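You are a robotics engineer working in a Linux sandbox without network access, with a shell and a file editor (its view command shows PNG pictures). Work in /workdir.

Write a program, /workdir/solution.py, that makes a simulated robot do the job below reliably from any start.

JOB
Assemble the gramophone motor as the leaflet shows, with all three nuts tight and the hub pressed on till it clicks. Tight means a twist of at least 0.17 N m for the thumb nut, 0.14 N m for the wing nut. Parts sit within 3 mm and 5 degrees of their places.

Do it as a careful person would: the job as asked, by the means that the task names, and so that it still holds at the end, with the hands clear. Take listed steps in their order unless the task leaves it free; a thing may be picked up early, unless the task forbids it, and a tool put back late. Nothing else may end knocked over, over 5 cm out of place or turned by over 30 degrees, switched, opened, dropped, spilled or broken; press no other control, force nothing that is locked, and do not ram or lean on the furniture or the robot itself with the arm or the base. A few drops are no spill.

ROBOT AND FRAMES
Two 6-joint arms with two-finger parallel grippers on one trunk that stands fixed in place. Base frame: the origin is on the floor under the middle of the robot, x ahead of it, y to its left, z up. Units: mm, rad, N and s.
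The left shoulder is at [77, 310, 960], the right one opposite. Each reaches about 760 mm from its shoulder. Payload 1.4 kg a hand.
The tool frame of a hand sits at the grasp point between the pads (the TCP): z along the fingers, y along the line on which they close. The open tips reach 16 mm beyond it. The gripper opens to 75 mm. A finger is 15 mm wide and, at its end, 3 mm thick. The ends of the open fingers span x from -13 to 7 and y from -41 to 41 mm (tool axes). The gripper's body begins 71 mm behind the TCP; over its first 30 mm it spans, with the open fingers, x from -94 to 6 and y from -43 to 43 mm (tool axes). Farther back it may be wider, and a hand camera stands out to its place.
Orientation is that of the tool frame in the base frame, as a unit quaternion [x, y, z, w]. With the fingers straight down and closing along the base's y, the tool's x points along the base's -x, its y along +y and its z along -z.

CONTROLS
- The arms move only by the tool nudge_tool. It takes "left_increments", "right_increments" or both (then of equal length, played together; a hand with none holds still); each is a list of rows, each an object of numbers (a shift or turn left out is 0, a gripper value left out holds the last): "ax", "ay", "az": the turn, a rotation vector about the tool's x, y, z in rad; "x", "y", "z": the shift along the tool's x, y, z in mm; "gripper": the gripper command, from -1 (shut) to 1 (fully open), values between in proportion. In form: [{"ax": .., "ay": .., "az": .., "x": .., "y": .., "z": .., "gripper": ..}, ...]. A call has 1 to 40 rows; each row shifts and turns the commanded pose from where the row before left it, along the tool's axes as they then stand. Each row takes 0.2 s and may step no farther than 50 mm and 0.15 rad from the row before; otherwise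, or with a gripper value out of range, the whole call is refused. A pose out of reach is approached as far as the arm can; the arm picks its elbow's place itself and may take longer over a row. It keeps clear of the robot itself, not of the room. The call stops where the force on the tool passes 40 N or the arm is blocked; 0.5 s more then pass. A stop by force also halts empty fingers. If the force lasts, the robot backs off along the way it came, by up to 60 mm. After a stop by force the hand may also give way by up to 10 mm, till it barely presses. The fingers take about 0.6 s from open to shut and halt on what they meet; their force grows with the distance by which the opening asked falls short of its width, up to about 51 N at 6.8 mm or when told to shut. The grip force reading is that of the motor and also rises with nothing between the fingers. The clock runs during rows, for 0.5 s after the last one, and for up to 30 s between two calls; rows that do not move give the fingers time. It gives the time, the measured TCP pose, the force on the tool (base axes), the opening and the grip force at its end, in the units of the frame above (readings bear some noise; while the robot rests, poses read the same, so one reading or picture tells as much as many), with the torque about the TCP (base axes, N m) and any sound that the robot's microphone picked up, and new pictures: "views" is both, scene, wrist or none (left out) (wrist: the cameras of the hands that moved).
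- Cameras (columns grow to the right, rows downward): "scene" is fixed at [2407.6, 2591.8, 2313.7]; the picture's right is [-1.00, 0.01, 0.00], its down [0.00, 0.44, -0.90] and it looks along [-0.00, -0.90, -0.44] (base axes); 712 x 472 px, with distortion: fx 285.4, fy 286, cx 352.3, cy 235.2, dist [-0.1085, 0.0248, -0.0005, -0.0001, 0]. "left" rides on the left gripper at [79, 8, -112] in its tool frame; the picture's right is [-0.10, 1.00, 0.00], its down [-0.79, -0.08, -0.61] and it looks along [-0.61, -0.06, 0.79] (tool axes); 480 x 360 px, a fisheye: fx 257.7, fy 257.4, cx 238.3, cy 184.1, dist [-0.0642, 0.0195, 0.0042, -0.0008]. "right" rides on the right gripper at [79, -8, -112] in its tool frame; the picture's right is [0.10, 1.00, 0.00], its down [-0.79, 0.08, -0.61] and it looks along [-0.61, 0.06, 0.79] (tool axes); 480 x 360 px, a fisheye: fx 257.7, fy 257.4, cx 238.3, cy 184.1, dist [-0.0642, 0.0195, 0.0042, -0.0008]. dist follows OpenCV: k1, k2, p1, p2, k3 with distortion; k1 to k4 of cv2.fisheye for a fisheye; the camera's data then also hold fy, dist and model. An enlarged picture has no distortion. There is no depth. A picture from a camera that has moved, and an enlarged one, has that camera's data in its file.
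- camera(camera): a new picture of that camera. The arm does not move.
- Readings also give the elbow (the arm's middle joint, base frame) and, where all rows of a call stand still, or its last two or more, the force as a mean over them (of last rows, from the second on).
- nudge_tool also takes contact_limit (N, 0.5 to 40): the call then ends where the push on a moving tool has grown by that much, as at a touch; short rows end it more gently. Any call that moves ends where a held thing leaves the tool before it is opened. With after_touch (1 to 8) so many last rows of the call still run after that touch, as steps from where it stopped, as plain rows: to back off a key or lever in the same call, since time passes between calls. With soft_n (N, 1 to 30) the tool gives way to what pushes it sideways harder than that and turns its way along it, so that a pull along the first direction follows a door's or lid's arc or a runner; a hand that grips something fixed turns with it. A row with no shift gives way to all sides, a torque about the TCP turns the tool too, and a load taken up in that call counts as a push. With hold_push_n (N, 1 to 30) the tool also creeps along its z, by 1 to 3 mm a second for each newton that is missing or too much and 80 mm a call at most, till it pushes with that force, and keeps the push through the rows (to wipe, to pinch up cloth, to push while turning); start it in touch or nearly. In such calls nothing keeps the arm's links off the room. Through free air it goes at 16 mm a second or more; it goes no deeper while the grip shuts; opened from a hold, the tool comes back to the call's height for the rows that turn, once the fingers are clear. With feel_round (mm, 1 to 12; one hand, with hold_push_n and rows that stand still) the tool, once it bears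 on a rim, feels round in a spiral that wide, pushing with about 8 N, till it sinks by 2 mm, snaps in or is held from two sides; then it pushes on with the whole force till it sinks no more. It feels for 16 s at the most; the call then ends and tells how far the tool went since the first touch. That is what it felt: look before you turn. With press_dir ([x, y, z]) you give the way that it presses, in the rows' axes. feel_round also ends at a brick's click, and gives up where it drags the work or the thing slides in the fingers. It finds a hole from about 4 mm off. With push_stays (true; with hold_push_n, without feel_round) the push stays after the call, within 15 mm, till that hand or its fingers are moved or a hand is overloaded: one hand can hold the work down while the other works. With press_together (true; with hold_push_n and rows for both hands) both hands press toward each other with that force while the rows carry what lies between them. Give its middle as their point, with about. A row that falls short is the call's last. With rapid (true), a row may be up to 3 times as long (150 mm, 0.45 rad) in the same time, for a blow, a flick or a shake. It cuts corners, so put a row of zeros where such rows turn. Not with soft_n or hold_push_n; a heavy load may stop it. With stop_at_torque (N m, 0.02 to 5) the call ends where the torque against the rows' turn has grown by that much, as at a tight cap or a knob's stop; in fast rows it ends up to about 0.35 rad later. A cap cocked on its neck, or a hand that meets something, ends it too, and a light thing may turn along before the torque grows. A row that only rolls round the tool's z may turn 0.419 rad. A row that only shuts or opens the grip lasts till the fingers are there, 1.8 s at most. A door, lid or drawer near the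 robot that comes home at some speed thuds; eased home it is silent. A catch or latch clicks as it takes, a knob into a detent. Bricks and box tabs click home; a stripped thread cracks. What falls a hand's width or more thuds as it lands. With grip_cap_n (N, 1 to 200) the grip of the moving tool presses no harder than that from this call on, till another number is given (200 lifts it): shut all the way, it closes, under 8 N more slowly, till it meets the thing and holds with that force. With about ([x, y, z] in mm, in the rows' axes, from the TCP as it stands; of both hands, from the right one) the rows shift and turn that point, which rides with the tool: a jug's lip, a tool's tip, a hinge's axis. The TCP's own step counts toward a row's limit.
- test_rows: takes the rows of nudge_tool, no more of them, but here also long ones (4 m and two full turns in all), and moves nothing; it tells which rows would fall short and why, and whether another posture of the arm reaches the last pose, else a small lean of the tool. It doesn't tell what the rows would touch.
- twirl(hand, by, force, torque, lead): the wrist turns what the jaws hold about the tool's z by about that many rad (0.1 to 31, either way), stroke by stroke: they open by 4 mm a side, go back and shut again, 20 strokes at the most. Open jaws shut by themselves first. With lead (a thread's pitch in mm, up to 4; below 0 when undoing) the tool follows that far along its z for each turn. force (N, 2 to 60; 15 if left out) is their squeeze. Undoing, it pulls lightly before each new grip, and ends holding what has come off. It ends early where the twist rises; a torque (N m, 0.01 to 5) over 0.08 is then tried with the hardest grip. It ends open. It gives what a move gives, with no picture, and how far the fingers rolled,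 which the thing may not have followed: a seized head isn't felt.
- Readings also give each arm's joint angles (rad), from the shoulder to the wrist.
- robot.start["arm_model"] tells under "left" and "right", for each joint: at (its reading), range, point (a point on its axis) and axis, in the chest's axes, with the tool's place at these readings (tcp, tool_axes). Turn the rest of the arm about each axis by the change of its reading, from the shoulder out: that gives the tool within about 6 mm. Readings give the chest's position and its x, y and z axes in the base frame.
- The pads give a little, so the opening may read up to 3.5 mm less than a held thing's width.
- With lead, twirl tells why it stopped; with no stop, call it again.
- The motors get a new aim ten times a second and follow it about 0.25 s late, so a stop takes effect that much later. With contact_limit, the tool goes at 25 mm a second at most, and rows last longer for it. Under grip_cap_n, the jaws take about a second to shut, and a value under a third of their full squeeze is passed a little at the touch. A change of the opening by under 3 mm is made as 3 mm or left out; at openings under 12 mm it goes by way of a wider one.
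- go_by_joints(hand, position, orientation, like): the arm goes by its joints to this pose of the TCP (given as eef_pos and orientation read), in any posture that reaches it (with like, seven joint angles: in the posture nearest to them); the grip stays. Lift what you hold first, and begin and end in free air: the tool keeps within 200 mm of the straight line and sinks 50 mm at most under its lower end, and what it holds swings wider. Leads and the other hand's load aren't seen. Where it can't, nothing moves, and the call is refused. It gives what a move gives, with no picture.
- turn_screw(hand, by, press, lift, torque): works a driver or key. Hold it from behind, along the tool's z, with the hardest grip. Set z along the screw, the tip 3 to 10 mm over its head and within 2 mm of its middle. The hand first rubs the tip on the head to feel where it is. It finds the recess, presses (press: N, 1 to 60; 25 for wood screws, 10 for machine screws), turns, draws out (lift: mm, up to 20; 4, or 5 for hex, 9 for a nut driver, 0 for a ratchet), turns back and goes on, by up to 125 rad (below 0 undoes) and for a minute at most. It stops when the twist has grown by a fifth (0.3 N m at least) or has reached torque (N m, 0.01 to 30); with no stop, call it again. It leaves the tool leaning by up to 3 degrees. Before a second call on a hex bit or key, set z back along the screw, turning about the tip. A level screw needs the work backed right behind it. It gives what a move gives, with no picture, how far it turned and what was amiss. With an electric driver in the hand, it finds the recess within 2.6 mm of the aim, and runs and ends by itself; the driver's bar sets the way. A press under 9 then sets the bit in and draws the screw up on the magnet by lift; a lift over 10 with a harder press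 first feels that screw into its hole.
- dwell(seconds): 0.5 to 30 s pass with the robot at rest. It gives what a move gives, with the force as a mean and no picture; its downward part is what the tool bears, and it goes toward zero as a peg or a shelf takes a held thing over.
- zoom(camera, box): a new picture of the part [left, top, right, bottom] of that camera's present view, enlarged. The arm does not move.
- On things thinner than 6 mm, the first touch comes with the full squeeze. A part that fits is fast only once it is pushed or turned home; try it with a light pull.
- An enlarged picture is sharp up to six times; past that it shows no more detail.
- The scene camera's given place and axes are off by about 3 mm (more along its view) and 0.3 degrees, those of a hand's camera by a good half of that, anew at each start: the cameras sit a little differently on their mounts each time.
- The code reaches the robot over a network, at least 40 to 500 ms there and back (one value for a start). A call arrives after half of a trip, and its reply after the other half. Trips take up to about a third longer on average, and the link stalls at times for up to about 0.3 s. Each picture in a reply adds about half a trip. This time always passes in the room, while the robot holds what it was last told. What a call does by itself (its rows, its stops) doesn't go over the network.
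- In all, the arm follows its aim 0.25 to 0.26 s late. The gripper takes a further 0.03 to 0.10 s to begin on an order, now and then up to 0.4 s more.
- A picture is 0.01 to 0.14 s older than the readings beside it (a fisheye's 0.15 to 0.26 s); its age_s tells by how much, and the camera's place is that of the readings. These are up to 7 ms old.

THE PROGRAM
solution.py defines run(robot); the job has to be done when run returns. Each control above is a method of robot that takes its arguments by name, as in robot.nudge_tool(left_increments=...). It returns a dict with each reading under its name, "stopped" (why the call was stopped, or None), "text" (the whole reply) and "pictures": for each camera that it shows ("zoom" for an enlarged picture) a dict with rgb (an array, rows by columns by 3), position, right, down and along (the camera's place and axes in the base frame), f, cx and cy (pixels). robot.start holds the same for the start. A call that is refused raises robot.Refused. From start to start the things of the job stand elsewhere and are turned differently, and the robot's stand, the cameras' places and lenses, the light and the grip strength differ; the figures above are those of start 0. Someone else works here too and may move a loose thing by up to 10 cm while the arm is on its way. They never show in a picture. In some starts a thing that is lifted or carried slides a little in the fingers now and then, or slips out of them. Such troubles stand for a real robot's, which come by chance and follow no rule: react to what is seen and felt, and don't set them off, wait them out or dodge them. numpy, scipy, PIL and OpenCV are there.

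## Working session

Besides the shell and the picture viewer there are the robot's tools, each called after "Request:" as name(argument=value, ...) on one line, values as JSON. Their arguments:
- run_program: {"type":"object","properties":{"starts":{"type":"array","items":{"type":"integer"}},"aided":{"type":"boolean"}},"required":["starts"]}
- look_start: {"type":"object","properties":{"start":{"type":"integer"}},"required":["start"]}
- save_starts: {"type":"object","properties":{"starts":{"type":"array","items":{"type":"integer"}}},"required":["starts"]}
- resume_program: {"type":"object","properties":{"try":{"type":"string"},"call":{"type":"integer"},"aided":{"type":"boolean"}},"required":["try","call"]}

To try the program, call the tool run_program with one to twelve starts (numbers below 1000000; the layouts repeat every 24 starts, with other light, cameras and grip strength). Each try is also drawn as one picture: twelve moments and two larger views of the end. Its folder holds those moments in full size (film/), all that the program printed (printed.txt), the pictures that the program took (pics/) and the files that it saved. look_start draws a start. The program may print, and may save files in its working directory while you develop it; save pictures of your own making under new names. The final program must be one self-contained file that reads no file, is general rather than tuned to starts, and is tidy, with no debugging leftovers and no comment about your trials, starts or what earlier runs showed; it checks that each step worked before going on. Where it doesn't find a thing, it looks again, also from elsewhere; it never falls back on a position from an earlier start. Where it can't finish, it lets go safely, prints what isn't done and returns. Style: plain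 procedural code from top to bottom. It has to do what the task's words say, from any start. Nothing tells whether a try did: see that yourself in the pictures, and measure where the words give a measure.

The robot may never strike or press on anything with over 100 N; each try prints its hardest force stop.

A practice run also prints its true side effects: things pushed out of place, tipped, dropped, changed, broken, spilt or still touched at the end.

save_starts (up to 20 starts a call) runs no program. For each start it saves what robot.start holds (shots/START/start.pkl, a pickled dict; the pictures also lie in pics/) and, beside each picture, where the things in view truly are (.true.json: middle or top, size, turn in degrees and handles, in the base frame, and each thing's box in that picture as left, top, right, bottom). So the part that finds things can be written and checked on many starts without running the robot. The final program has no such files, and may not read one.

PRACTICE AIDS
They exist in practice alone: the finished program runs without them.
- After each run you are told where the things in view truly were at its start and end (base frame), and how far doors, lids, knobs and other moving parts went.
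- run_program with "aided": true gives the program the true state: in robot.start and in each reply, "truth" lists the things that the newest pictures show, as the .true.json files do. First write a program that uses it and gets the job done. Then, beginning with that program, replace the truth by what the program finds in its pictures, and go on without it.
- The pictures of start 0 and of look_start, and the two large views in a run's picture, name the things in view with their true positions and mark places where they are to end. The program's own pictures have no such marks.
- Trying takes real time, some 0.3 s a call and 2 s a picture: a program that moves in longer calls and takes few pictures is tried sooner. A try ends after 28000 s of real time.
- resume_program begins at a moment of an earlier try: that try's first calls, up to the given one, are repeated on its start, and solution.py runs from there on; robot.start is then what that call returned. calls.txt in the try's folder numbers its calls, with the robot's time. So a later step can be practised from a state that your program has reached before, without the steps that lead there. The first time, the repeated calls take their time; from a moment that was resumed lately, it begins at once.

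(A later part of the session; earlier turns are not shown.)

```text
[609 t=1237 r=3918/3406] ov220 spots [(174, 66), (46, -160), (136, 82), (158, 118), (54, 110), (46, 72), (314, 250), (196, 202)]
[610 t=1237 r=3920/3407]   ov221 identify left ['hub'] [174.  66.   0.] -> True (hub merit 0.58 score 0.61 [149.9  82.1  15.8] head 5 tilt 1 TRUE [148.  84.  16.] d [-2.  2.  0.] yaw -24.0 tilt 0)
[610 t=1237 r=3920/3407]   took hub False gap 74.7 grip force 0.2
[610 t=1237 r=3920/3407] PLAN hub left cost 2.3 leans 36 35 from [149.87  82.08  16.31] to SEAT
[611 t=1241 r=3923/3410]   travel left miss [ 0.3 -0.6  2.1 -0.1 -0.4  0.3] gap 67.8 
[612 t=1241 r=3925/3411]   ov222 identify left ['hub'] [149.87  82.08  16.31] -> False (hub merit -0.87 score 0.32 [160.3  66.5  -4.2] head -53 tilt 153 TRUE [148.  84.  16.] d [-12.  18.  20.] yaw -24.0 tilt 0)
[612 t=1241 r=3925/3411] FIND hub [149.87  82.08  16.31]
[613 t=1245 r=3929/3414]   travel left miss [-1.9  0.  -1.6  0.3  0.   0.6] gap 74.7 
[614 t=1245 r=3930/3415] ov223 spots [(172, 68), (46, -158), (54, 110), (46, 74), (310, 260), (196, 202)]
[615 t=1245 r=3933/3417]   ov224 identify left ['hub'] [172.  68.   0.] -> True (hub merit 0.57 score 0.62 [150.   82.3  15.6] head 5 tilt 1 TRUE [148.  84.  16.] d [-2.  2.  0.] yaw -24.0 tilt 0)
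[615 t=1245 r=3933/3417]   took hub False gap 74.7 grip force 0.2
[615 t=1245 r=3933/3417] PLAN hub left cost 2.3 leans 36 35 from [150.    82.33  16.14] to SEAT
[616 t=1249 r=3937/3421]   travel left miss [ 1.2  0.7  3.8 -0.4 -0.6  0. ] gap 67.8 
[617 t=1249 r=3938/3421]   ov225 identify left ['hub'] [150.    82.33  16.14] -> False (hub merit -0.60 score 0.30 [155.   69.1  -1.2] head -47 tilt 153 TRUE [148.  84.  16.] d [-7. 15. 17.] yaw -24.0 tilt 0)
[617 t=1249 r=3938/3421] FIND hub [150.    82.33  16.14]
[618 t=1253 r=3942/3425]   travel left miss [-1.3 -1.5 -1.3 -0.1  0.1  0.5] gap 74.7 
[619 t=1253 r=3944/3426] ov226 spots [(174, 70), (46, -158), (138, 84), (54, 112), (314, 254), (48, 74), (198, 204)]
[620 t=1253 r=3946/3428]   ov227 identify left ['hub'] [174.  70.   0.] -> True (hub merit 0.57 score 0.61 [149.9  82.6  15.7] head 3 tilt 1 TRUE [148.  84.  16.] d [-2.  1.  0.] yaw -24.0 tilt 0)
[620 t=1253 r=3946/3428]   took hub False gap 74.7 grip force 0.1
Stopped: the hub could not be brought to its place
Not done: ratchet, hub

start 51: the program ran to its end; ended at 1072 s after 579 calls; force stops 0; side effects: none; picture: runs/037_start51/film.png
truly, at the start (base frame, mm): spring barrel middle [570.0, 165.0, 768.0], turned -90.0 degrees; second wheel middle [570.0, -220.0, 788.0], turned -90.0 degrees; turntable spindle middle [570.0, -370.0, 805.0], turned -90.0 degrees; governor middle [570.0, -300.0, 789.0], turned -90.0 degrees; speed brake middle [497.0, -360.0, 790.0], turned -90.0 degrees; pillar middle [490.0, -235.0, 791.0], turned -90.0 degrees; pillar middle [490.0, -295.0, 791.0], turned -90.0 degrees; motor bridge middle [475.0, 233.0, 771.0], turned -90.0 degrees; pawl middle [438.0, -280.0, 757.0], turned 161.0 degrees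; ratchet wheel middle [700.0, 216.0, 744.0], turned 127.0 degrees; thumb nut middle [413.0, 145.0, 759.0], turned -148.0 degrees; thumb nut middle [337.0, 160.0, 759.0], turned 165.0 degrees; wing nut middle [396.0, 262.0, 760.0], turned -128.0 degrees; turntable hub middle [555.0, 301.0, 768.0], turned -33.0 degrees; bridge rest middle [475.0, 233.0, 757.0], turned -90.0 degrees; motor bed middle [465.0, -35.0, 804.0], turned -90.0 degrees
truly, at the end (base frame, mm): spring barrel middle [465.0, 15.0, 786.0], turned -143.0 degrees; second wheel middle [465.0, -30.0, 798.0], turned -33.0 degrees; turntable spindle middle [465.0, -66.0, 813.0], turned -45.0 degrees; governor middle [465.0, -94.0, 799.0], turned -15.0 degrees; speed brake middle [436.0, -95.0, 798.0], turned -90.0 degrees; pillar middle [465.0, 65.0, 799.0], turned -37.0 degrees; pillar middle [465.0, -136.0, 799.0], turned 173.0 degrees; motor bridge middle [465.0, -36.0, 839.0], turned -90.0 degrees; pawl middle [469.0, -11.0, 843.0], turned -90.0 degrees; ratchet wheel middle [465.0, 15.0, 842.0], turned 73.0 degrees; thumb nut middle [465.0, -135.0, 845.0], turned 158.0 degrees; thumb nut middle [465.0, 65.0, 845.0], turned 145.0 degrees; wing nut middle [465.0, 15.0, 857.0], turned 120.0 degrees; turntable hub middle [465.0, -66.0, 861.0], turned -80.0 degrees; bridge rest middle [475.0, 233.0, 757.0], turned -90.0 degrees; peg board middle [529.0, -295.0, 767.0], turned -90.0 degrees
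.] d [-0. -1.  1.] yaw 120.0 tilt 0
[552 t=1028 r=3697/3241] checkpoint wing nut
[552 t=1028 r=3697/3241] PLAN hub left cost 1.7 leans 31 30 from [ 90.44 336.23  16.34] to SEAT
[553 t=1032 r=3702/3245]   travel left miss [-1.2  2.2  2.1  0.1 -0.2  0.3] gap 67.9 
[554 t=1032 r=3704/3246]   ov172 identify left ['hub'] [ 90.44 336.23  16.34] -> True (hub merit 0.73 score 0.73 [ 90.1 337.2  15.8] head 6 tilt 0 TRUE [ 90. 336.  16.] d [-0. -1.  0.] yaw -33.0 tilt 0)
[556 t=1035 r=3708/3250]   ov173 refit left hub score 0.68/897 moved [-0.1 -0.2  0.2  0.2 -0.1 -0.1] [ 90. 337.  16.] head 2 tilt 0 TRUE [ 90. 336.  16.] d [ 0. -1.  0.] yaw -33.0 tilt 0
[557 t=1037 r=3710/3252]     steer drop 0.0 miss [ 0.6  0.2 -0.   0.4 -0.3 -0.1] z 24.8 slack -0.5 Fz 0.0
[559 t=1041 r=3724/3266]   took hub True gap 46.4 grip force 59.6
[560 t=1044 r=3729/3272]   travel left miss [ 0.2 -1.2  0.2  0.2 -0.1  0.1] gap 46.4 weight 0.4
[561 t=1044 r=3731/3273]   ov174 held hub True score 0.65 moved [-0.  -0.2 -0.1 -0.1  0.2  0. ] gap 46.4 [ -0.4 -29.7 135.9] head -45 tilt 0 TRUE [  0. -29. 135.] d [ 0.  1. -1.] yaw -80.0 tilt 0
[562 t=1044 r=3733/3274]   ov175 bed_offset left score 0.57/966 moved [-1.2 -0.4  1.5 -0.2 -0.2 -0.1] 
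[563 t=1047 r=3736/3277]     steer drop 0.0 miss [-0.3  0.1 -1.8 -0.1 -0.3  0.1] z 143.0 slack 1.0 Fz -1.4
[564 t=1047 r=3737/3278]   ov176 bed_offset left score 0.56/965 moved [-0.5 -0.6  0.1  0.  -0.  -0. ] 
[565 t=1048 r=3740/3281]     steer drop 6.0 miss [ 0.3 -0.9  9.8 -0.1 -0.1  0.1] z 133.6 slack -2.4 Fz -0.9
[566 t=1049 r=3741/3283]     steer drop 0.3 miss [ 1.5  0.1  0.6 -0.2 -0.1  0.1] z 133.0 slack -2.8 Fz -1.4
[567 t=1050 r=3743/3285]     steer drop 0.3 miss [ 0.9 -0.4 -0.  -0.1 -0.2  0.1] z 133.0 slack -2.4 Fz -0.7
[568 t=1051 r=3745/3286]     steer drop 0.3 miss [-0.  -0.1  0.6  0.   0.2 -0. ] z 132.4 slack -2.8 Fz -1.4
[569 t=1053 r=3751/3293]     steer drop 4.1 miss [ 0.4 -0.1  6.9 -0.2  0.  -0. ] z 125.4 slack 2.7 Fz -1.5
[569 t=1053 r=3751/3293]   touch_down True goal [ -4.58 -28.86 120.26]
[570 t=1055 r=3761/3303]   lowered, height -1.0
[573 t=1059 r=3799/3341] HEARD snap
[573 t=1061 r=3799/3341]   pressed True [-2.   1.4 16.7]
[577 t=1066 r=3828/3368]   ov177 bed_offset left score 0.57/1022 moved [-1.1  0.3  1.4 -0.1 -0.3 -0. ] 
[578 t=1066 r=3831/3370]   ov178 HEIGHT hub -1.9 score 0.73 [  1.  -32.  108.1] head -45 tilt 0 TRUE [  0. -31. 109.] d [-1.  1.  1.] yaw -80.0 tilt 0
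[578 t=1066 r=3831/3370] checkpoint hub
The motor is assembled.

start 49: the program ran to its end; ended at 1096 s after 637 calls; force stops 0; side effects: none; picture: runs/037_start49/film.png
truly, at the start (base frame, mm): spring barrel middle [664.0, 239.0, 756.0], turned 113.0 degrees; second wheel middle [570.0, -220.0, 788.0], turned -90.0 degrees; turntable spindle middle [570.0, -370.0, 805.0], turned -90.0 degrees; governor middle [570.0, -300.0, 789.0], turned -90.0 degrees; speed brake middle [497.0, -360.0, 790.0], turned -90.0 degrees; pillar middle [490.0, -235.0, 791.0], turned -90.0 degrees; pillar middle [490.0, -295.0, 791.0], turned -90.0 degrees; motor bridge middle [475.0, 233.0, 771.0], turned -90.0 degrees; pawl middle [361.0, 141.0, 757.0], turned 121.0 degrees; ratchet wheel middle [558.0, 176.0, 756.0], turned 27.0 degrees; thumb nut middle [344.0, -198.0, 759.0], turned -60.0 degrees; thumb nut middle [367.0, 208.0, 759.0], turned -106.0 degrees; wing nut middle [314.0, -77.0, 750.0], turned -179.0 degrees; turntable hub middle [615.0, 6.0, 768.0], turned -164.0 degrees; bridge rest middle [475.0, 233.0, 757.0], turned -90.0 degrees; peg board middle [530.0, -295.0, 767.0], turned -90.0 degrees
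truly, at the end (base frame, mm): spring barrel middle [465.0, 15.0, 786.0], turned 66.0 degrees; second wheel middle [465.0, -30.0, 798.0], turned -32.0 degrees; turntable spindle middle [465.0, -66.0, 813.0], turned -59.0 degrees; governor middle [465.0, -94.0, 799.0], turned -15.0 degrees; speed brake middle [436.0, -94.0, 798.0], turned -90.0 degrees; pillar middle [465.0, 65.0, 799.0], turned -38.0 degrees; pillar middle [465.0, -135.0, 799.0], turned -169.0 degrees; motor bridge middle [465.0, -35.0, 839.0], turned -90.0 degrees; pawl middle [469.0, -11.0, 843.0], turned -90.0 degrees; ratchet wheel middle [465.0, 14.0, 842.0], turned -33.0 degrees; thumb nut middle [465.0, -135.0, 845.0], turned -64.0 degrees; thumb nut middle [465.0, 65.0, 845.0], turned -130.0 degrees; wing nut middle [465.0, 15.0, 857.0], turned 120.0 degrees; turntable hub middle [464.0, -66.0, 861.0], turned -161.0 degrees; bridge rest middle [475.0, 233.0, 757.0], turned -90.0 degrees; peg board middle [530.0, -295.0, 767.0], turned -90.0 degrees
erit 0.53 score 0.54 [151.5  39.1  16.7] head -3 tilt 1 TRUE [150.  41.  16.] d [-2.  2. -1.] yaw -164.0 tilt 0)
[610 t=1055 r=3838/3341]   took hub False gap 74.9 grip force 0.1
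[610 t=1055 r=3838/3341] PLAN hub left cost 3.2 leans 39 40 from [151.51  39.06  16.23] to SEAT
[611 t=1058 r=3841/3344]   travel left miss [-0.7  1.4 -4.5  0.2  0.2  0.1] gap 67.8 
[612 t=1058 r=3843/3345]   ov190 identify left ['hub'] [151.51  39.06  16.23] -> True (hub merit 0.44 score 0.45 [152.6  39.7  16.6] head -54 tilt 0 TRUE [150.  41.  16.] d [-3.  1. -1.] yaw -164.0 tilt 0)
[614 t=1061 r=3848/3349]   ov191 refit left hub score 0.68/830 moved [-3.2 -1.2  1.5  0.1 -0.1  0. ] [149.5  38.5  18.1] head -48 tilt 0 TRUE [150.  41.  16.] d [ 0.  3. -2.] yaw -164.0 tilt 0
[615 t=1063 r=3849/3350]     steer drop 0.0 miss [ 0.3 -0.6 -0.7 -0.1 -0.   0.2] z 26.7 slack 2.8 Fz 1.3
[617 t=1066 r=3862/3363]   took hub True gap 46.5 grip force 55.4
[618 t=1069 r=3865/3367]   travel left miss [ 1.9 -1.9  5.4 -0.6 -0.6  0.5] gap 46.5 weight 1.3
[619 t=1069 r=3866/3367]   ov192 held hub True score 0.64 moved [ 0.1  0.1  0.2 -0.   0.2  0. ] gap 46.5 [ -2.2 -29.  130.3] head -45 tilt 1 TRUE [ -1. -28. 129.] d [ 1.  1. -1.] yaw -161.0 tilt 1
[620 t=1069 r=3868/3369]   ov193 bed_offset left score 0.49/1302 moved [-1.7  0.3  2.2 -0.1 -0.2  0.2] 
[621 t=1071 r=3870/3371]     steer drop 0.0 miss [-0.5 -0.7  0.3 -0.1 -0.4  0.1] z 141.9 slack -5.1 Fz -0.6
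[622 t=1071 r=3871/3371]   ov194 bed_offset left score 0.50/1304 moved [-0.2 -0.4 -0.2  0.   0.  -0.1] 
[623 t=1072 r=3873/3373]     steer drop 6.0 miss [-0.4 -0.5  3.  -0.1 -0.  -0.1] z 139.0 slack -2.0 Fz -0.3
[624 t=1073 r=3875/3375]     steer drop 3.6 miss [-1.3  0.4  1.   0.2  0.3 -0.1] z 138.0 slack 0.6 Fz 0.0
[625 t=1074 r=3876/3376]     steer drop 2.6 miss [ 0.1  0.3  2.9  0.3  0.5 -0. ] z 135.1 slack 0.3 Fz -1.1
[626 t=1076 r=3885/3385]     steer drop 6.2 miss [ 0.9 -0.  10.  -0.3 -0.1 -0.1] z 125.1 slack 6.1 Fz -0.6
[626 t=1076 r=3885/3385]   touch_down True goal [ -6.38 -26.82 120.93]
[627 t=1078 r=3895/3395]   lowered, height -1.3
[631 t=1083 r=3940/3440] HEARD snap
[631 t=1085 r=3940/3440]   pressed True [-0.1 -0.9 20.7]
[635 t=1091 r=3968/3468]   ov195 bed_offset left score 0.49/1088 moved [-1.4  1.7  0.8 -0.2 -0.3  0.1] 
[636 t=1091 r=3970/3469]   ov196 HEIGHT hub -0.8 score 0.66 [  0.9 -32.  109.2] head -45 tilt 0 TRUE [ -1. -31. 109.] d [-2.  1. -0.] yaw -161.0 tilt 0
[636 t=1091 r=3970/3469] checkpoint hub
The motor is assembled.

start 56: the program ran to its end; ended at 1038 s after 684 calls; force stops 0; side effects: none; picture: runs/037_start56/film.png
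truly, at the start (base frame, mm): spring barrel middle [570.0, 165.0, 768.0], turned -90.0 degrees; second wheel middle [570.0, -220.0, 788.0], turned -90.0 degrees; turntable spindle middle [570.0, -370.0, 805.0], turned -90.0 degrees; governor middle [570.0, -300.0, 789.0], turned -90.0 degrees; speed brake middle [497.0, -360.0, 790.0], turned -90.0 degrees; pillar middle [490.0, -235.0, 791.0], turned -90.0 degrees; pillar middle [490.0, -295.0, 791.0], turned -90.0 degrees; motor bridge middle [475.0, 233.0, 771.0], turned -90.0 degrees; pawl middle [404.0, 189.0, 757.0], turned -29.0 degrees; ratchet wheel middle [555.0, 300.0, 756.0], turned -121.0 degrees; thumb nut middle [430.0, -353.0, 759.0], turned -115.0 degrees; thumb nut middle [296.0, -253.0, 747.0], turned 25.0 degrees; wing nut middle [339.0, 1.0, 760.0], turned -144.0 degrees; turntable hub middle [620.0, 66.0, 768.0], turned -178.0 degrees; bridge rest middle [475.0, 233.0, 757.0], turned -90.0 degrees; motor bed middle [465.0, -35.0, 804.0], turned -90.0 degrees
truly, at the end (base frame, mm): spring barrel middle [465.0, 15.0, 786.0], turned -136.0 degrees; second wheel middle [465.0, -30.0, 798.0], turned -35.0 degrees; turntable spindle middle [465.0, -66.0, 813.0], turned -46.0 degrees; governor middle [465.0, -94.0, 799.0], turned -15.0 degrees; speed brake middle [436.0, -95.0, 798.0], turned -90.0 degrees; pillar middle [465.0, 65.0, 799.0], turned -38.0 degrees; pillar middle [465.0, -136.0, 799.0], turned -170.0 degrees; motor bridge middle [465.0, -36.0, 839.0], turned -90.0 degrees; pawl middle [469.0, -11.0, 843.0], turned -91.0 degrees; ratchet wheel middle [465.0, 15.0, 842.0], turned 169.0 degrees; thumb nut middle [465.0, -135.0, 845.0], turned -95.0 degrees; thumb nut middle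 [465.0, 65.0, 845.0], turned -111.0 degrees; wing nut middle [465.0, 15.0, 857.0], turned 120.0 degrees; turntable hub middle [620.0, 66.0, 768.0], turned -178.0 degrees; bridge rest middle [475.0, 233.0, 757.0], turned -90.0 degrees; peg board middle [529.0, -295.0, 767.0], turned -90.0 degrees
 24.] yaw -178.0 tilt 0)
[670 t=1016 r=3962/3508] FIND hub [156.9  102.35  15.94]
[671 t=1019 r=3965/3510]   travel left miss [ 0.9  0.5  2.  -0.  -0.3  0.4] gap 74.7 
[672 t=1019 r=3966/3511] ov226 spots [(184, 84), (182, 116), (140, 98), (54, 110), (156, 132), (52, 56), (196, 208), (-52, -142)]
[673 t=1019 r=3969/3512]   ov227 identify left ['hub'] [184.  84.   0.] -> True (hub merit 0.45 score 0.45 [156.  100.5  15.3] head -6 tilt 1 TRUE [155. 101.  16.] d [-1.  1.  1.] yaw -178.0 tilt 0)
[673 t=1019 r=3969/3512]   took hub False gap 74.7 grip force 0.0
[673 t=1019 r=3969/3512] PLAN hub left cost 2.3 leans 36 35 from [155.95 100.5   16.32] to SEAT
[674 t=1023 r=3973/3516]   travel left miss [-0.7  0.7 -3.7  0.2  0.3  0.1] gap 67.9 
[675 t=1023 r=3975/3517]   ov228 identify left ['hub'] [155.95 100.5   16.32] -> False (hub merit -1.00 score 0.12 [151.4 112.6  -2.4] head -155 tilt 47 TRUE [155. 101.  16.] d [  4. -12.  18.] yaw -178.0 tilt 0)
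[675 t=1023 r=3975/3517] FIND hub [155.95 100.5   16.32]
[676 t=1026 r=3978/3520]   travel left miss [ 1.8 -0.   3.3 -0.2 -0.3  0.3] gap 74.7 
[677 t=1026 r=3979/3521] ov229 spots [(184, 86), (186, 118), (138, 100), (54, 112), (-50, -136), (52, 60), (196, 210), (40, 194)]
[678 t=1026 r=3982/3522]   ov230 identify left ['hub'] [184.  86.   0.] -> True (hub merit 0.44 score 0.44 [155.8 100.4  15.5] head -1 tilt 1 TRUE [155. 101.  16.] d [-1.  1.  1.] yaw -178.0 tilt 0)
[678 t=1026 r=3982/3522]   took hub False gap 74.7 grip force 0.0
[678 t=1026 r=3983/3522] PLAN hub left cost 2.3 leans 36 35 from [155.83 100.4   15.96] to SEAT
[679 t=1030 r=3987/3526]   travel left miss [-0.2  0.8 -4.2  0.3  0.2 -0.1] gap 67.9 
[680 t=1030 r=3989/3527]   ov231 identify left ['hub'] [155.83 100.4   15.96] -> False (hub merit -0.78 score 0.27 [156.6  91.2  -2.1] head 150 tilt 33 TRUE [155. 101.  16.] d [-2. 10. 18.] yaw -178.0 tilt 0)
[680 t=1030 r=3989/3527] FIND hub [155.83 100.4   15.96]
[681 t=1032 r=3992/3530]   travel left miss [ 0.9  0.3  3.5 -0.1 -0.6  0.3] gap 74.7 
[682 t=1032 r=3993/3531] ov232 spots [(184, 86), (186, 118), (142, 98), (54, 58), (158, 132), (56, 110), (198, 210), (-52, -144), (42, 192)]
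[683 t=1032 r=3996/3532]   ov233 identify left ['hub'] [184.  86.   0.] -> True (hub merit 0.44 score 0.44 [156.4 100.7  15.6] head 3 tilt 1 TRUE [155. 101.  16.] d [-1.  0.  0.] yaw -178.0 tilt 0)
[683 t=1032 r=3996/3532]   took hub False gap 74.7 grip force 0.1
Stopped: the hub could not be brought to its place
Not done: hub

start 69: the program ran to its end; ended at 1122 s after 643 calls; force stops 0; side effects: none; picture: runs/037_start69/film.png
truly, at the start (base frame, mm): spring barrel middle [577.0, 148.0, 768.0], turned 17.0 degrees; second wheel middle [570.0, -220.0, 788.0], turned -90.0 degrees; turntable spindle middle [570.0, -370.0, 805.0], turned -90.0 degrees; governor middle [570.0, -300.0, 789.0], turned -90.0 degrees; speed brake middle [497.0, -360.0, 790.0], turned -90.0 degrees; pillar middle [490.0, -235.0, 791.0], turned -90.0 degrees; pillar middle [490.0, -295.0, 791.0], turned -90.0 degrees; motor bridge middle [475.0, 233.0, 771.0], turned -90.0 degrees; pawl middle [310.0, -72.0, 745.0], turned -99.0 degrees; ratchet wheel middle [576.0, 282.0, 756.0], turned 28.0 degrees; thumb nut middle [412.0, -250.0, 759.0], turned 44.0 degrees; thumb nut middle [358.0, -280.0, 759.0], turned 156.0 degrees; wing nut middle [291.0, -177.0, 747.0], turned 82.0 degrees; turntable hub middle [620.0, 32.0, 768.0], turned -77.0 degrees; motor bed middle [465.0, -35.0, 804.0], turned -90.0 degrees; repair board middle [475.0, -35.0, 746.0], turned -90.0 degrees
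truly, at the end (base frame, mm): spring barrel middle [465.0, 15.0, 786.0], turned -18.0 degrees; second wheel middle [465.0, -30.0, 798.0], turned -34.0 degrees; turntable spindle middle [465.0, -66.0, 813.0], turned -46.0 degrees; governor middle [465.0, -94.0, 799.0], turned -14.0 degrees; speed brake middle [436.0, -94.0, 798.0], turned -90.0 degrees; pillar middle [465.0, 65.0, 799.0], turned -19.0 degrees; pillar middle [465.0, -136.0, 799.0], turned -158.0 degrees; motor bridge middle [465.0, -35.0, 839.0], turned -90.0 degrees; pawl middle [469.0, -11.0, 843.0], turned -90.0 degrees; ratchet wheel middle [465.0, 15.0, 842.0], turned -47.0 degrees; thumb nut middle [465.0, 65.0, 845.0], turned 61.0 degrees; thumb nut middle [465.0, -135.0, 845.0], turned 159.0 degrees; wing nut middle [465.0, 15.0, 857.0], turned -60.0 degrees; turntable hub middle [620.0, 32.0, 768.0], turned -77.0 degrees; peg board middle [529.0, -295.0, 767.0], turned -90.0 degrees; bridge rest middle [475.0, 233.0, 757.0], turned -90.0 degrees
tilt 0)
[629 t=1099 r=3843/3420] FIND hub [155.33  65.17  15.96]
[630 t=1102 r=3847/3424]   travel left miss [-0.1 -0.5  2.5  0.1 -0.2  0.4] gap 74.9 
[631 t=1102 r=3848/3425] ov208 spots [(184, 48), (184, 78), (142, 62), (54, 110), (160, 90), (134, -162), (50, 72), (198, 204), (-54, -144)]
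[632 t=1102 r=3850/3426]   ov209 identify left ['hub'] [184.  48.   0.] -> True (hub merit 0.49 score 0.51 [155.5  65.4  16.4] head -0 tilt 1 TRUE [155.  67.  16.] d [-1.  2. -0.] yaw -77.0 tilt 0)
[632 t=1102 r=3850/3426]   took hub False gap 74.9 grip force 0.1
[632 t=1102 r=3851/3426] PLAN hub left cost 2.6 leans 39 40 from [155.55  65.37  16.4 ] to SEAT
[633 t=1106 r=3854/3429]   travel left miss [-1.2  1.3 -1.7  0.2  0.2  0.2] gap 67.9 
[634 t=1106 r=3856/3430]   ov210 identify left ['hub'] [155.55  65.37  16.4 ] -> False (hub merit -0.56 score 0.23 [158.6  48.4   1.6] head -24 tilt 154 TRUE [155.  67.  16.] d [-4. 19. 14.] yaw -77.0 tilt 0)
[634 t=1106 r=3856/3430] FIND hub [155.55  65.37  16.4 ]
[635 t=1109 r=3860/3433]   travel left miss [-0.5 -1.6 -0.  -0.  -0.   0.4] gap 74.9 
[636 t=1109 r=3861/3434] ov211 spots [(180, 50), (186, 78), (140, 64), (54, 110), (158, 94), (134, -162), (50, 74), (196, 204), (-54, -144)]
[637 t=1109 r=3865/3435]   ov212 identify left ['hub'] [180.  50.   0.] -> True (hub merit 0.50 score 0.52 [155.5  65.3  15.8] head 5 tilt 1 TRUE [155.  67.  16.] d [-1.  2.  0.] yaw -77.0 tilt 0)
[637 t=1109 r=3865/3435]   took hub False gap 74.9 grip force 0.1
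[637 t=1109 r=3865/3435] PLAN hub left cost 2.6 leans 39 40 from [155.55  65.26  15.84] to SEAT
[638 t=1114 r=3869/3439]   travel left miss [-1.4  3.  -2.3  0.1 -0.1  0. ] gap 67.9 
[639 t=1114 r=3871/3440]   ov213 identify left ['hub'] [155.55  65.26  15.84] -> False (hub merit -0.60 score 0.25 [169.6  64.7   0.6] head 141 tilt 154 TRUE [155.  67.  16.] d [-15.   2.  15.] yaw -77.0 tilt 0)
[639 t=1114 r=3871/3440] FIND hub [155.55  65.26  15.84]
[640 t=1117 r=3875/3444]   travel left miss [-0.   0.4  2.2  0.  -0.3  0. ] gap 74.9 
[641 t=1117 r=3876/3445] ov214 spots [(182, 50), (186, 80), (54, 110), (142, 62), (160, 94), (134, -162), (50, 76), (198, 206), (-54, -144)]
[642 t=1117 r=3878/3446]   ov215 identify left ['hub'] [182.  50.   0.] -> True (hub merit 0.48 score 0.51 [155.6  65.8  16.3] head 6 tilt 1 TRUE [155.  67.  16.] d [-1.  1. -0.] yaw -77.0 tilt 0)
[642 t=1117 r=3878/3446]   took hub False gap 74.9 grip force 0.0
Stopped: the hub could not be brought to its place
Not done: hub

start 68: the program ran to its end; ended at 999 s after 567 calls; force stops 0; side effects: none; picture: runs/037_start68/film.png
truly, at the start (base frame, mm): spring barrel middle [570.0, 115.0, 768.0], turned -90.0 degrees; second wheel middle [570.0, -270.0, 788.0], turned -90.0 degrees; turntable spindle middle [570.0, -420.0, 805.0], turned -90.0 degrees; governor middle [570.0, -350.0, 789.0], turned -90.0 degrees; speed brake middle [497.0, -410.0, 790.0], turned -90.0 degrees; pillar middle [490.0, -285.0, 791.0], turned -90.0 degrees; pillar middle [490.0, -345.0, 791.0], turned -90.0 degrees; motor bridge middle [475.0, 183.0, 771.0], turned -90.0 degrees; pawl middle [416.0, -367.0, 757.0], turned -180.0 degrees; ratchet wheel middle [717.0, 190.0, 744.0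], turned -26.0 degrees; thumb nut middle [326.0, -57.0, 759.0], turned -62.0 degrees; thumb nut middle [390.0, 87.0, 759.0], turned -85.0 degrees; wing nut middle [318.0, -295.0, 750.0], turned 136.0 degrees; turntable hub middle [572.0, -25.0, 768.0], turned -169.0 degrees; bridge rest middle [475.0, 183.0, 757.0], turned -90.0 degrees; peg board middle [530.0, -345.0, 767.0], turned -90.0 degrees
truly, at the end (base frame, mm): spring barrel middle [465.0, -35.0, 786.0], turned -150.0 degrees; second wheel middle [465.0, -80.0, 798.0], turned -15.0 degrees; turntable spindle middle [465.0, -116.0, 813.0], turned -62.0 degrees; governor middle [464.0, -144.0, 799.0], turned -15.0 degrees; speed brake middle [436.0, -145.0, 798.0], turned -90.0 degrees; pillar middle [465.0, 15.0, 799.0], turned -15.0 degrees; pillar middle [465.0, -186.0, 799.0], turned -144.0 degrees; motor bridge middle [465.0, -85.0, 839.0], turned -90.0 degrees; pawl middle [468.0, -61.0, 843.0], turned -90.0 degrees; ratchet wheel middle [465.0, -35.0, 842.0], turned -82.0 degrees; thumb nut middle [465.0, -185.0, 845.0], turned -149.0 degrees; thumb nut middle [465.0, 15.0, 845.0], turned -97.0 degrees; wing nut middle [465.0, -35.0, 857.0], turned 57.0 degrees; turntable hub middle [466.0, -117.0, 861.0], turned -159.0 degrees; peg board middle [529.0, -345.0, 767.0], turned -90.0 degrees; bridge rest middle [475.0, 183.0, 757.0], turned -90.0 degrees
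truly, parts that move: pizza box lid flap turns from 90 (shut) to 0 (open) degrees: 0 at the start, 0 to 0 on the way, 0 at the end
0.3
[540 t=954 r=3418/2998]   ov164 bed_offset right score 0.61/1216 moved [-2.5  1.   0.6 -0.3 -0.7  0.1] 
[541 t=954 r=3421/3001]   ov165 HEIGHT wing nut 2.3 score 0.53 [  1.8  50.1 106.8] head 147 tilt 0 TRUE [  0.  50. 105.] d [-2. -0. -2.] yaw 57.0 tilt 0
[541 t=954 r=3421/3001] checkpoint wing nut
[541 t=954 r=3421/3001] PLAN hub left cost 2.8 leans 36 35 from [109.42  59.62  16.21] to SEAT
[543 t=963 r=3430/3010]   travel left miss [-3.5  1.5  0.2 -0.2 -0.2 -0.4] gap 68.6 
[544 t=963 r=3432/3011]   ov166 identify left ['hub'] [109.42  59.62  16.21] -> True (hub merit 0.71 score 0.72 [107.1  58.6  16.4] head -65 tilt 0 TRUE [107.  60.  16.] d [-0.  1. -0.] yaw -169.0 tilt 0)
[546 t=965 r=3436/3014]   ov167 refit left hub score 0.72/844 moved [-1.3 -1.   0.1 -0.1  0.   0. ] [105.7  57.6  16.5] head -56 tilt 0 TRUE [107.  60.  16.] d [ 1.  2. -1.] yaw -169.0 tilt 0
[547 t=967 r=3437/3016]     steer drop 0.0 miss [ 0.7 -1.5  5.8 -0.2 -0.6 -0.3] z 19.2 slack -7.2 Fz -2.6
[548 t=968 r=3439/3018]     steer drop 0.0 miss [-1.1 -0.4 -0.1  0.3  0.1 -0.4] z 25.0 slack -6.0 Fz 0.2
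[550 t=971 r=3449/3027]   took hub True gap 46.5 grip force 54.8
[551 t=974 r=3453/3031]   travel left miss [-4.3  0.4  8.8 -0.7 -0.9 -0.2] gap 46.5 weight 3.2
[552 t=974 r=3454/3033]   ov168 held hub True score 0.63 moved [ 0.2 -0.1  0.  -0.   0.1  0. ] gap 46.5 [  3.7 -31.3 127.2] head -45 tilt 1 TRUE [  4. -30. 126.] d [ 0.  1. -1.] yaw -159.0 tilt 2
[553 t=974 r=3456/3034]   ov169 bed_offset left score 0.50/1231 moved [-1.8 -0.7  1.7  0.1 -0.3  0.3] 
[554 t=976 r=3459/3037]     steer drop 0.0 miss [-3.1 -1.1  1.3  0.1 -0.6 -0.1] z 141.6 slack -9.0 Fz -1.3
[555 t=976 r=3460/3038]   ov170 bed_offset left score 0.52/1252 moved [-0.5 -0.3  0.3  0.   0.  -0. ] 
[556 t=977 r=3463/3040]     steer drop 5.3 miss [ 0.2 -0.   5.8  0.2 -0.1  0.1] z 136.2 slack -9.2 Fz -1.0
[557 t=979 r=3473/3050]     steer drop 6.0 miss [ 0.9 -1.2  6.6 -0.4  0.  -0.2] z 129.6 slack -0.3 Fz -1.5
[557 t=979 r=3473/3050]   touch_down True goal [ -5.75 -28.54 122.23]
[558 t=981 r=3484/3061]   lowered, height -1.7
[561 t=985 r=3523/3101] HEARD snap
[561 t=987 r=3523/3101]   pressed True [-0.6 -0.3 17.8]
[565 t=993 r=3559/3136]   ov171 bed_offset left score 0.55/950 moved [-1.2  0.9  1.1  0.1 -0.2  0.3] 
[566 t=993 r=3562/3139]   ov172 HEIGHT hub -1.7 score 0.71 [  2.3 -32.2 108.3] head -45 tilt 1 TRUE [  1. -32. 109.] d [-1.  0.  1.] yaw -159.0 tilt 1
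[566 t=993 r=3562/3139] checkpoint hub
The motor is assembled.

start 50: the program ran to its end; ended at 979 s after 598 calls; force stops 0; side effects: none; picture: runs/037_start50/film.png
truly, at the start (base frame, mm): spring barrel middle [623.0, 223.0, 768.0], turned 45.0 degrees; second wheel middle [570.0, -270.0, 788.0], turned -90.0 degrees; turntable spindle middle [570.0, -420.0, 805.0], turned -90.0 degrees; governor middle [570.0, -350.0, 789.0], turned -90.0 degrees; speed brake middle [497.0, -410.0, 790.0], turned -90.0 degrees; pillar middle [490.0, -285.0, 791.0], turned -90.0 degrees; pillar middle [490.0, -345.0, 791.0], turned -90.0 degrees; motor bridge middle [475.0, 183.0, 771.0], turned -90.0 degrees; pawl middle [341.0, -14.0, 757.0], turned 74.0 degrees; ratchet wheel middle [593.0, 44.0, 756.0], turned -95.0 degrees; thumb nut middle [411.0, -416.0, 759.0], turned -180.0 degrees; thumb nut middle [411.0, -297.0, 759.0], turned -51.0 degrees; wing nut middle [391.0, 87.0, 760.0], turned -32.0 degrees; turntable hub middle [594.0, -62.0, 768.0], turned -126.0 degrees; bridge rest middle [475.0, 183.0, 757.0], turned -90.0 degrees; motor bed middle [465.0, -85.0, 804.0], turned -90.0 degrees
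truly, at the end (base frame, mm): spring barrel middle [465.0, -35.0, 786.0], turned -20.0 degrees; second wheel middle [465.0, -80.0, 798.0], turned -15.0 degrees; turntable spindle middle [465.0, -116.0, 813.0], turned -45.0 degrees; governor middle [465.0, -144.0, 799.0], turned -15.0 degrees; speed brake middle [436.0, -145.0, 798.0], turned -90.0 degrees; pillar middle [465.0, 15.0, 799.0], turned -15.0 degrees; pillar middle [465.0, -185.0, 799.0], turned -164.0 degrees; motor bridge middle [465.0, -86.0, 839.0], turned -90.0 degrees; pawl middle [469.0, -62.0, 843.0], turned -90.0 degrees; ratchet wheel middle [465.0, -35.0, 842.0], turned -141.0 degrees; thumb nut middle [465.0, -185.0, 845.0], turned -154.0 degrees; thumb nut middle [465.0, 15.0, 845.0], turned -26.0 degrees; wing nut middle [465.0, -35.0, 857.0], turned 121.0 degrees; turntable hub middle [465.0, -116.0, 861.0], turned -161.0 degrees; peg board middle [529.0, -344.0, 767.0], turned -90.0 degrees; bridge rest middle [475.0, 183.0, 757.0], turned -90.0 degrees
.4] head 31 tilt 1 TRUE [ -1. -30. 122.] d [-0. -0. -0.] yaw -159.0 tilt 1
[571 t=943 r=3475/3146]   ov174 bed_offset right score 0.54/1348 moved [-0.  -0.7 -0.5 -0.1  0.2  0. ] 
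[573 t=947 r=3489/3160]     steer drop 4.4 miss [ 0.  -1.1  0.  -0.4  0.3 -0.2] z 134.3 slack -0.2 Fz -0.3
[574 t=948 r=3490/3162]     steer drop 4.3 miss [ 0.7 -0.7  2.5 -0.2  0.3 -0.2] z 131.7 slack 1.6 Fz -0.7
[575 t=948 r=3492/3163]     steer drop 1.8 miss [ 0.2 -0.4  1.4 -0.1  0.3 -0.2] z 130.4 slack 2.0 Fz -0.4
[576 t=950 r=3501/3173]     steer drop 6.9 miss [-1.1 -1.6  3.3 -0.3  0.6 -0.2] z 127.0 slack 12.2 Fz 6.5
[576 t=950 r=3501/3173]   touch_down False goal [ -6.47 -34.42 115.44]
[577 t=950 r=3503/3174]   ov175 held hub True score 0.58 moved [ 0.1 -0.  -0.1  0.   0.1 -0. ] gap 46.6 [ -0.2 -29.7 122.5] head 30 tilt 1 TRUE [ -1. -30. 122.] d [-1. -0. -0.] yaw -160.0 tilt 1
[578 t=950 r=3506/3177]   ov176 bed_offset right score 0.54/1352 moved [ 0.2 -1.6 -0.3 -0.1  0.1 -0.1] 
[580 t=954 r=3519/3191]     steer drop 3.9 miss [-0.1 -2.5  0.6  0.1 -0.1 -0.1] z 133.3 slack -1.8 Fz -1.8
[581 t=955 r=3521/3192]     steer drop 3.3 miss [ 0.1 -0.5  3.1  0.   0.1  0.4] z 130.1 slack -1.7 Fz -1.7
[582 t=957 r=3530/3201]     steer drop 6.7 miss [-1.4 -1.   3.2 -0.4  0.7 -0.3] z 126.9 slack 8.2 Fz 0.2
[582 t=957 r=3530/3201]   touch_down False goal [ -7.86 -36.7  115.46]
[583 t=957 r=3531/3203]   ov177 held hub True score 0.58 moved [ 0.1 -0.  -0.1  0.   0.1 -0. ] gap 46.6 [ -1.3 -32.8 122.3] head 30 tilt 1 TRUE [ -2. -33. 122.] d [-1. -0. -0.] yaw -160.0 tilt 1
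[584 t=957 r=3534/3205]   ov178 bed_offset right score 0.54/1365 moved [ 0.5 -1.7 -0.4 -0.   0.1 -0.1] 
[586 t=960 r=3547/3218]     steer drop 3.4 miss [ 1.1  0.4 -1.5 -0.3  0.4 -0.5] z 134.6 slack -0.7 Fz -0.8
[587 t=961 r=3549/3220]     steer drop 4.9 miss [0.1 0.4 4.  0.1 0.  0.1] z 130.6 slack 0.3 Fz -1.7
[588 t=963 r=3558/3229]     steer drop 7.4 miss [ 0.1 -1.  10.5 -0.1  0.2 -0. ] z 120.1 slack 3.7 Fz -1.0
[588 t=963 r=3558/3229]   touch_down True goal [ -6.5  -35.93 115.24]
[589 t=965 r=3569/3240]   lowered, height 0.6
[592 t=968 r=3603/3274] HEARD snap
[592 t=970 r=3603/3274]   pressed True [-0.8  0.  13.6]
[596 t=975 r=3632/3302]   ov179 bed_offset right score 0.55/1366 moved [-0.5 -1.4  2.1  0.   0.  -0.3] 
[597 t=975 r=3634/3304]   ov180 HEIGHT hub -1.8 score 0.63 [  0.6 -30.2 108.2] head 30 tilt 0 TRUE [  0. -31. 109.] d [-1. -1.  1.] yaw -161.0 tilt 0
[597 t=975 r=3634/3304] checkpoint hub
The motor is assembled.

start 66: the program ran to its end; ended at 1193 s after 609 calls; force stops 0; side effects: none; picture: runs/037_start66/film.png
truly, at the start (base frame, mm): spring barrel middle [570.0, 251.0, 768.0], turned 135.0 degrees; second wheel middle [570.0, -120.0, 788.0], turned -90.0 degrees; turntable spindle middle [570.0, -270.0, 805.0], turned -90.0 degrees; governor middle [570.0, -200.0, 789.0], turned -90.0 degrees; speed brake middle [498.0, -260.0, 790.0], turned -90.0 degrees; pillar middle [490.0, -135.0, 791.0], turned -90.0 degrees; pillar middle [490.0, -195.0, 791.0], turned -90.0 degrees; motor bridge middle [475.0, 333.0, 771.0], turned -90.0 degrees; pawl middle [341.0, -26.0, 757.0], turned 169.0 degrees; ratchet wheel middle [623.0, 359.0, 756.0], turned -59.0 degrees; thumb nut middle [384.0, 243.0, 759.0], turned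 156.0 degrees; thumb nut middle [364.0, -216.0, 759.0], turned 149.0 degrees; wing nut middle [352.0, 143.0, 760.0], turned -11.0 degrees; turntable hub middle [616.0, 149.0, 768.0], turned 69.0 degrees; motor bed middle [465.0, 65.0, 804.0], turned -90.0 degrees; repair board middle [475.0, 65.0, 746.0], turned -90.0 degrees
truly, at the end (base frame, mm): spring barrel middle [464.0, 115.0, 786.0], turned 88.0 degrees; second wheel middle [465.0, 70.0, 798.0], turned -18.0 degrees; turntable spindle middle [465.0, 34.0, 813.0], turned -46.0 degrees; governor middle [465.0, 6.0, 799.0], turned -35.0 degrees; speed brake middle [436.0, 6.0, 798.0], turned -89.0 degrees; pillar middle [465.0, 165.0, 799.0], turned -105.0 degrees; pillar middle [465.0, -36.0, 799.0], turned -97.0 degrees; motor bridge middle [465.0, 66.0, 839.0], turned -90.0 degrees; pawl middle [469.0, 90.0, 843.0], turned -90.0 degrees; ratchet wheel middle [465.0, 115.0, 842.0], turned -146.0 degrees; thumb nut middle [465.0, 165.0, 845.0], turned 153.0 degrees; thumb nut middle [465.0, -35.0, 845.0], turned 160.0 degrees; wing nut middle [465.0, 115.0, 857.0], turned 61.0 degrees; turntable hub middle [466.0, 34.0, 861.0], turned 75.0 degrees; bridge rest middle [475.0, 333.0, 757.0], turned -90.0 degrees; peg board middle [530.0, -195.0, 767.0], turned -90.0 degrees
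=3985/3528] PLAN hub left cost 1.9 leans 29 30 from [151.76  86.07  15.92] to SEAT
[581 t=1148 r=3987/3531]   travel left miss [-0.1  2.3 -3.8 -0.1 -0.1  0.4] gap 68.0 
[582 t=1148 r=3989/3532]   ov182 identify left ['hub'] [151.76  86.07  15.92] -> True (hub merit 0.43 score 0.51 [151.4  85.5  16.2] head -33 tilt 0 TRUE [151.  84.  16.] d [-0. -1. -0.] yaw 69.0 tilt 0)
[584 t=1151 r=3994/3536]   ov183 refit left hub score 0.72/899 moved [-1.  -2.2  0.5  0.  -0.3 -0. ] [150.4  83.2  16.8] head -37 tilt 0 TRUE [151.  84.  16.] d [ 1.  1. -1.] yaw 69.0 tilt 0
[585 t=1153 r=3996/3538]     steer drop 0.0 miss [-1.7  0.6 -4.4  0.3  0.2  0.1] z 29.9 slack 5.7 Fz 0.3
[586 t=1154 r=3997/3539]     steer drop 0.0 miss [-0.3 -1.7  0.7  0.  -0.  -0.1] z 24.8 slack 4.1 Fz 1.1
[587 t=1155 r=3998/3540]     steer drop 0.0 miss [-0.1  0.2  0.4  0.1 -0.  -0. ] z 25.1 slack 3.8 Fz 0.0
[589 t=1159 r=4011/3553]   took hub True gap 47.0 grip force 49.9
[590 t=1162 r=4016/3558]   travel left miss [ 1.8 -1.1  3.8 -0.4 -0.6  0.6] gap 47.0 weight 1.5
[591 t=1162 r=4017/3559]   ov184 held hub True score 0.64 moved [-0.2  0.   0.   0.1 -0.  -0. ] gap 47.0 [ -1.8 -29.7 131.9] head -31 tilt 1 TRUE [ -2. -29. 131.] d [-0.  1. -1.] yaw 75.0 tilt 1
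[592 t=1162 r=4019/3561]   ov185 bed_offset left score 0.56/1119 moved [-1.   0.   1.3  0.1 -0.7  0.2] 
[593 t=1165 r=4023/3564]     steer drop 0.0 miss [-0.7 -0.7 -1.4 -0.1 -0.  -0.1] z 141.9 slack -2.5 Fz -0.9
[594 t=1165 r=4024/3565]   ov186 bed_offset left score 0.56/1124 moved [-0.3 -0.5  0.2  0.  -0.  -0.1] 
[595 t=1167 r=4026/3568]     steer drop 6.0 miss [0.3 1.7 4.2 0.2 0.2 0.1] z 137.4 slack -1.0 Fz -1.2
[596 t=1168 r=4029/3570]     steer drop 3.3 miss [1.1 1.  3.3 0.2 0.1 0.1] z 134.1 slack -1.0 Fz 0.5
[597 t=1169 r=4031/3572]     steer drop 0.3 miss [ 0.4 -0.6 -0.  -0.2  0.1 -0.1] z 134.1 slack -0.7 Fz -1.9
[598 t=1171 r=4037/3578]     steer drop 6.5 miss [ 0.6 -0.7  7.1 -0.1 -0.2 -0. ] z 127.1 slack 5.8 Fz -0.2
[598 t=1171 r=4037/3578]   touch_down True goal [ -5.07 -29.35 119.62]
[599 t=1173 r=4047/3588]   lowered, height -0.7
[603 t=1179 r=4093/3635] HEARD snap
[603 t=1181 r=4093/3635]   pressed True [ 1.6 -0.7 20.8]
[607 t=1187 r=4120/3661]   ov187 bed_offset left score 0.56/1155 moved [-1.   0.1  0.8 -0.  -0.7  0.1] 
[608 t=1187 r=4122/3663]   ov188 HEIGHT hub -1.0 score 0.74 [  1.8 -31.7 109. ] head -30 tilt 1 TRUE [  1. -31. 109.] d [-1.  1.  0.] yaw 75.0 tilt 1
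[608 t=1187 r=4122/3663] checkpoint hub
The motor is assembled.

start 63: the program ran to its end; ended at 1064 s after 583 calls; force stops 0; side effects: none; picture: runs/037_start63/film.png
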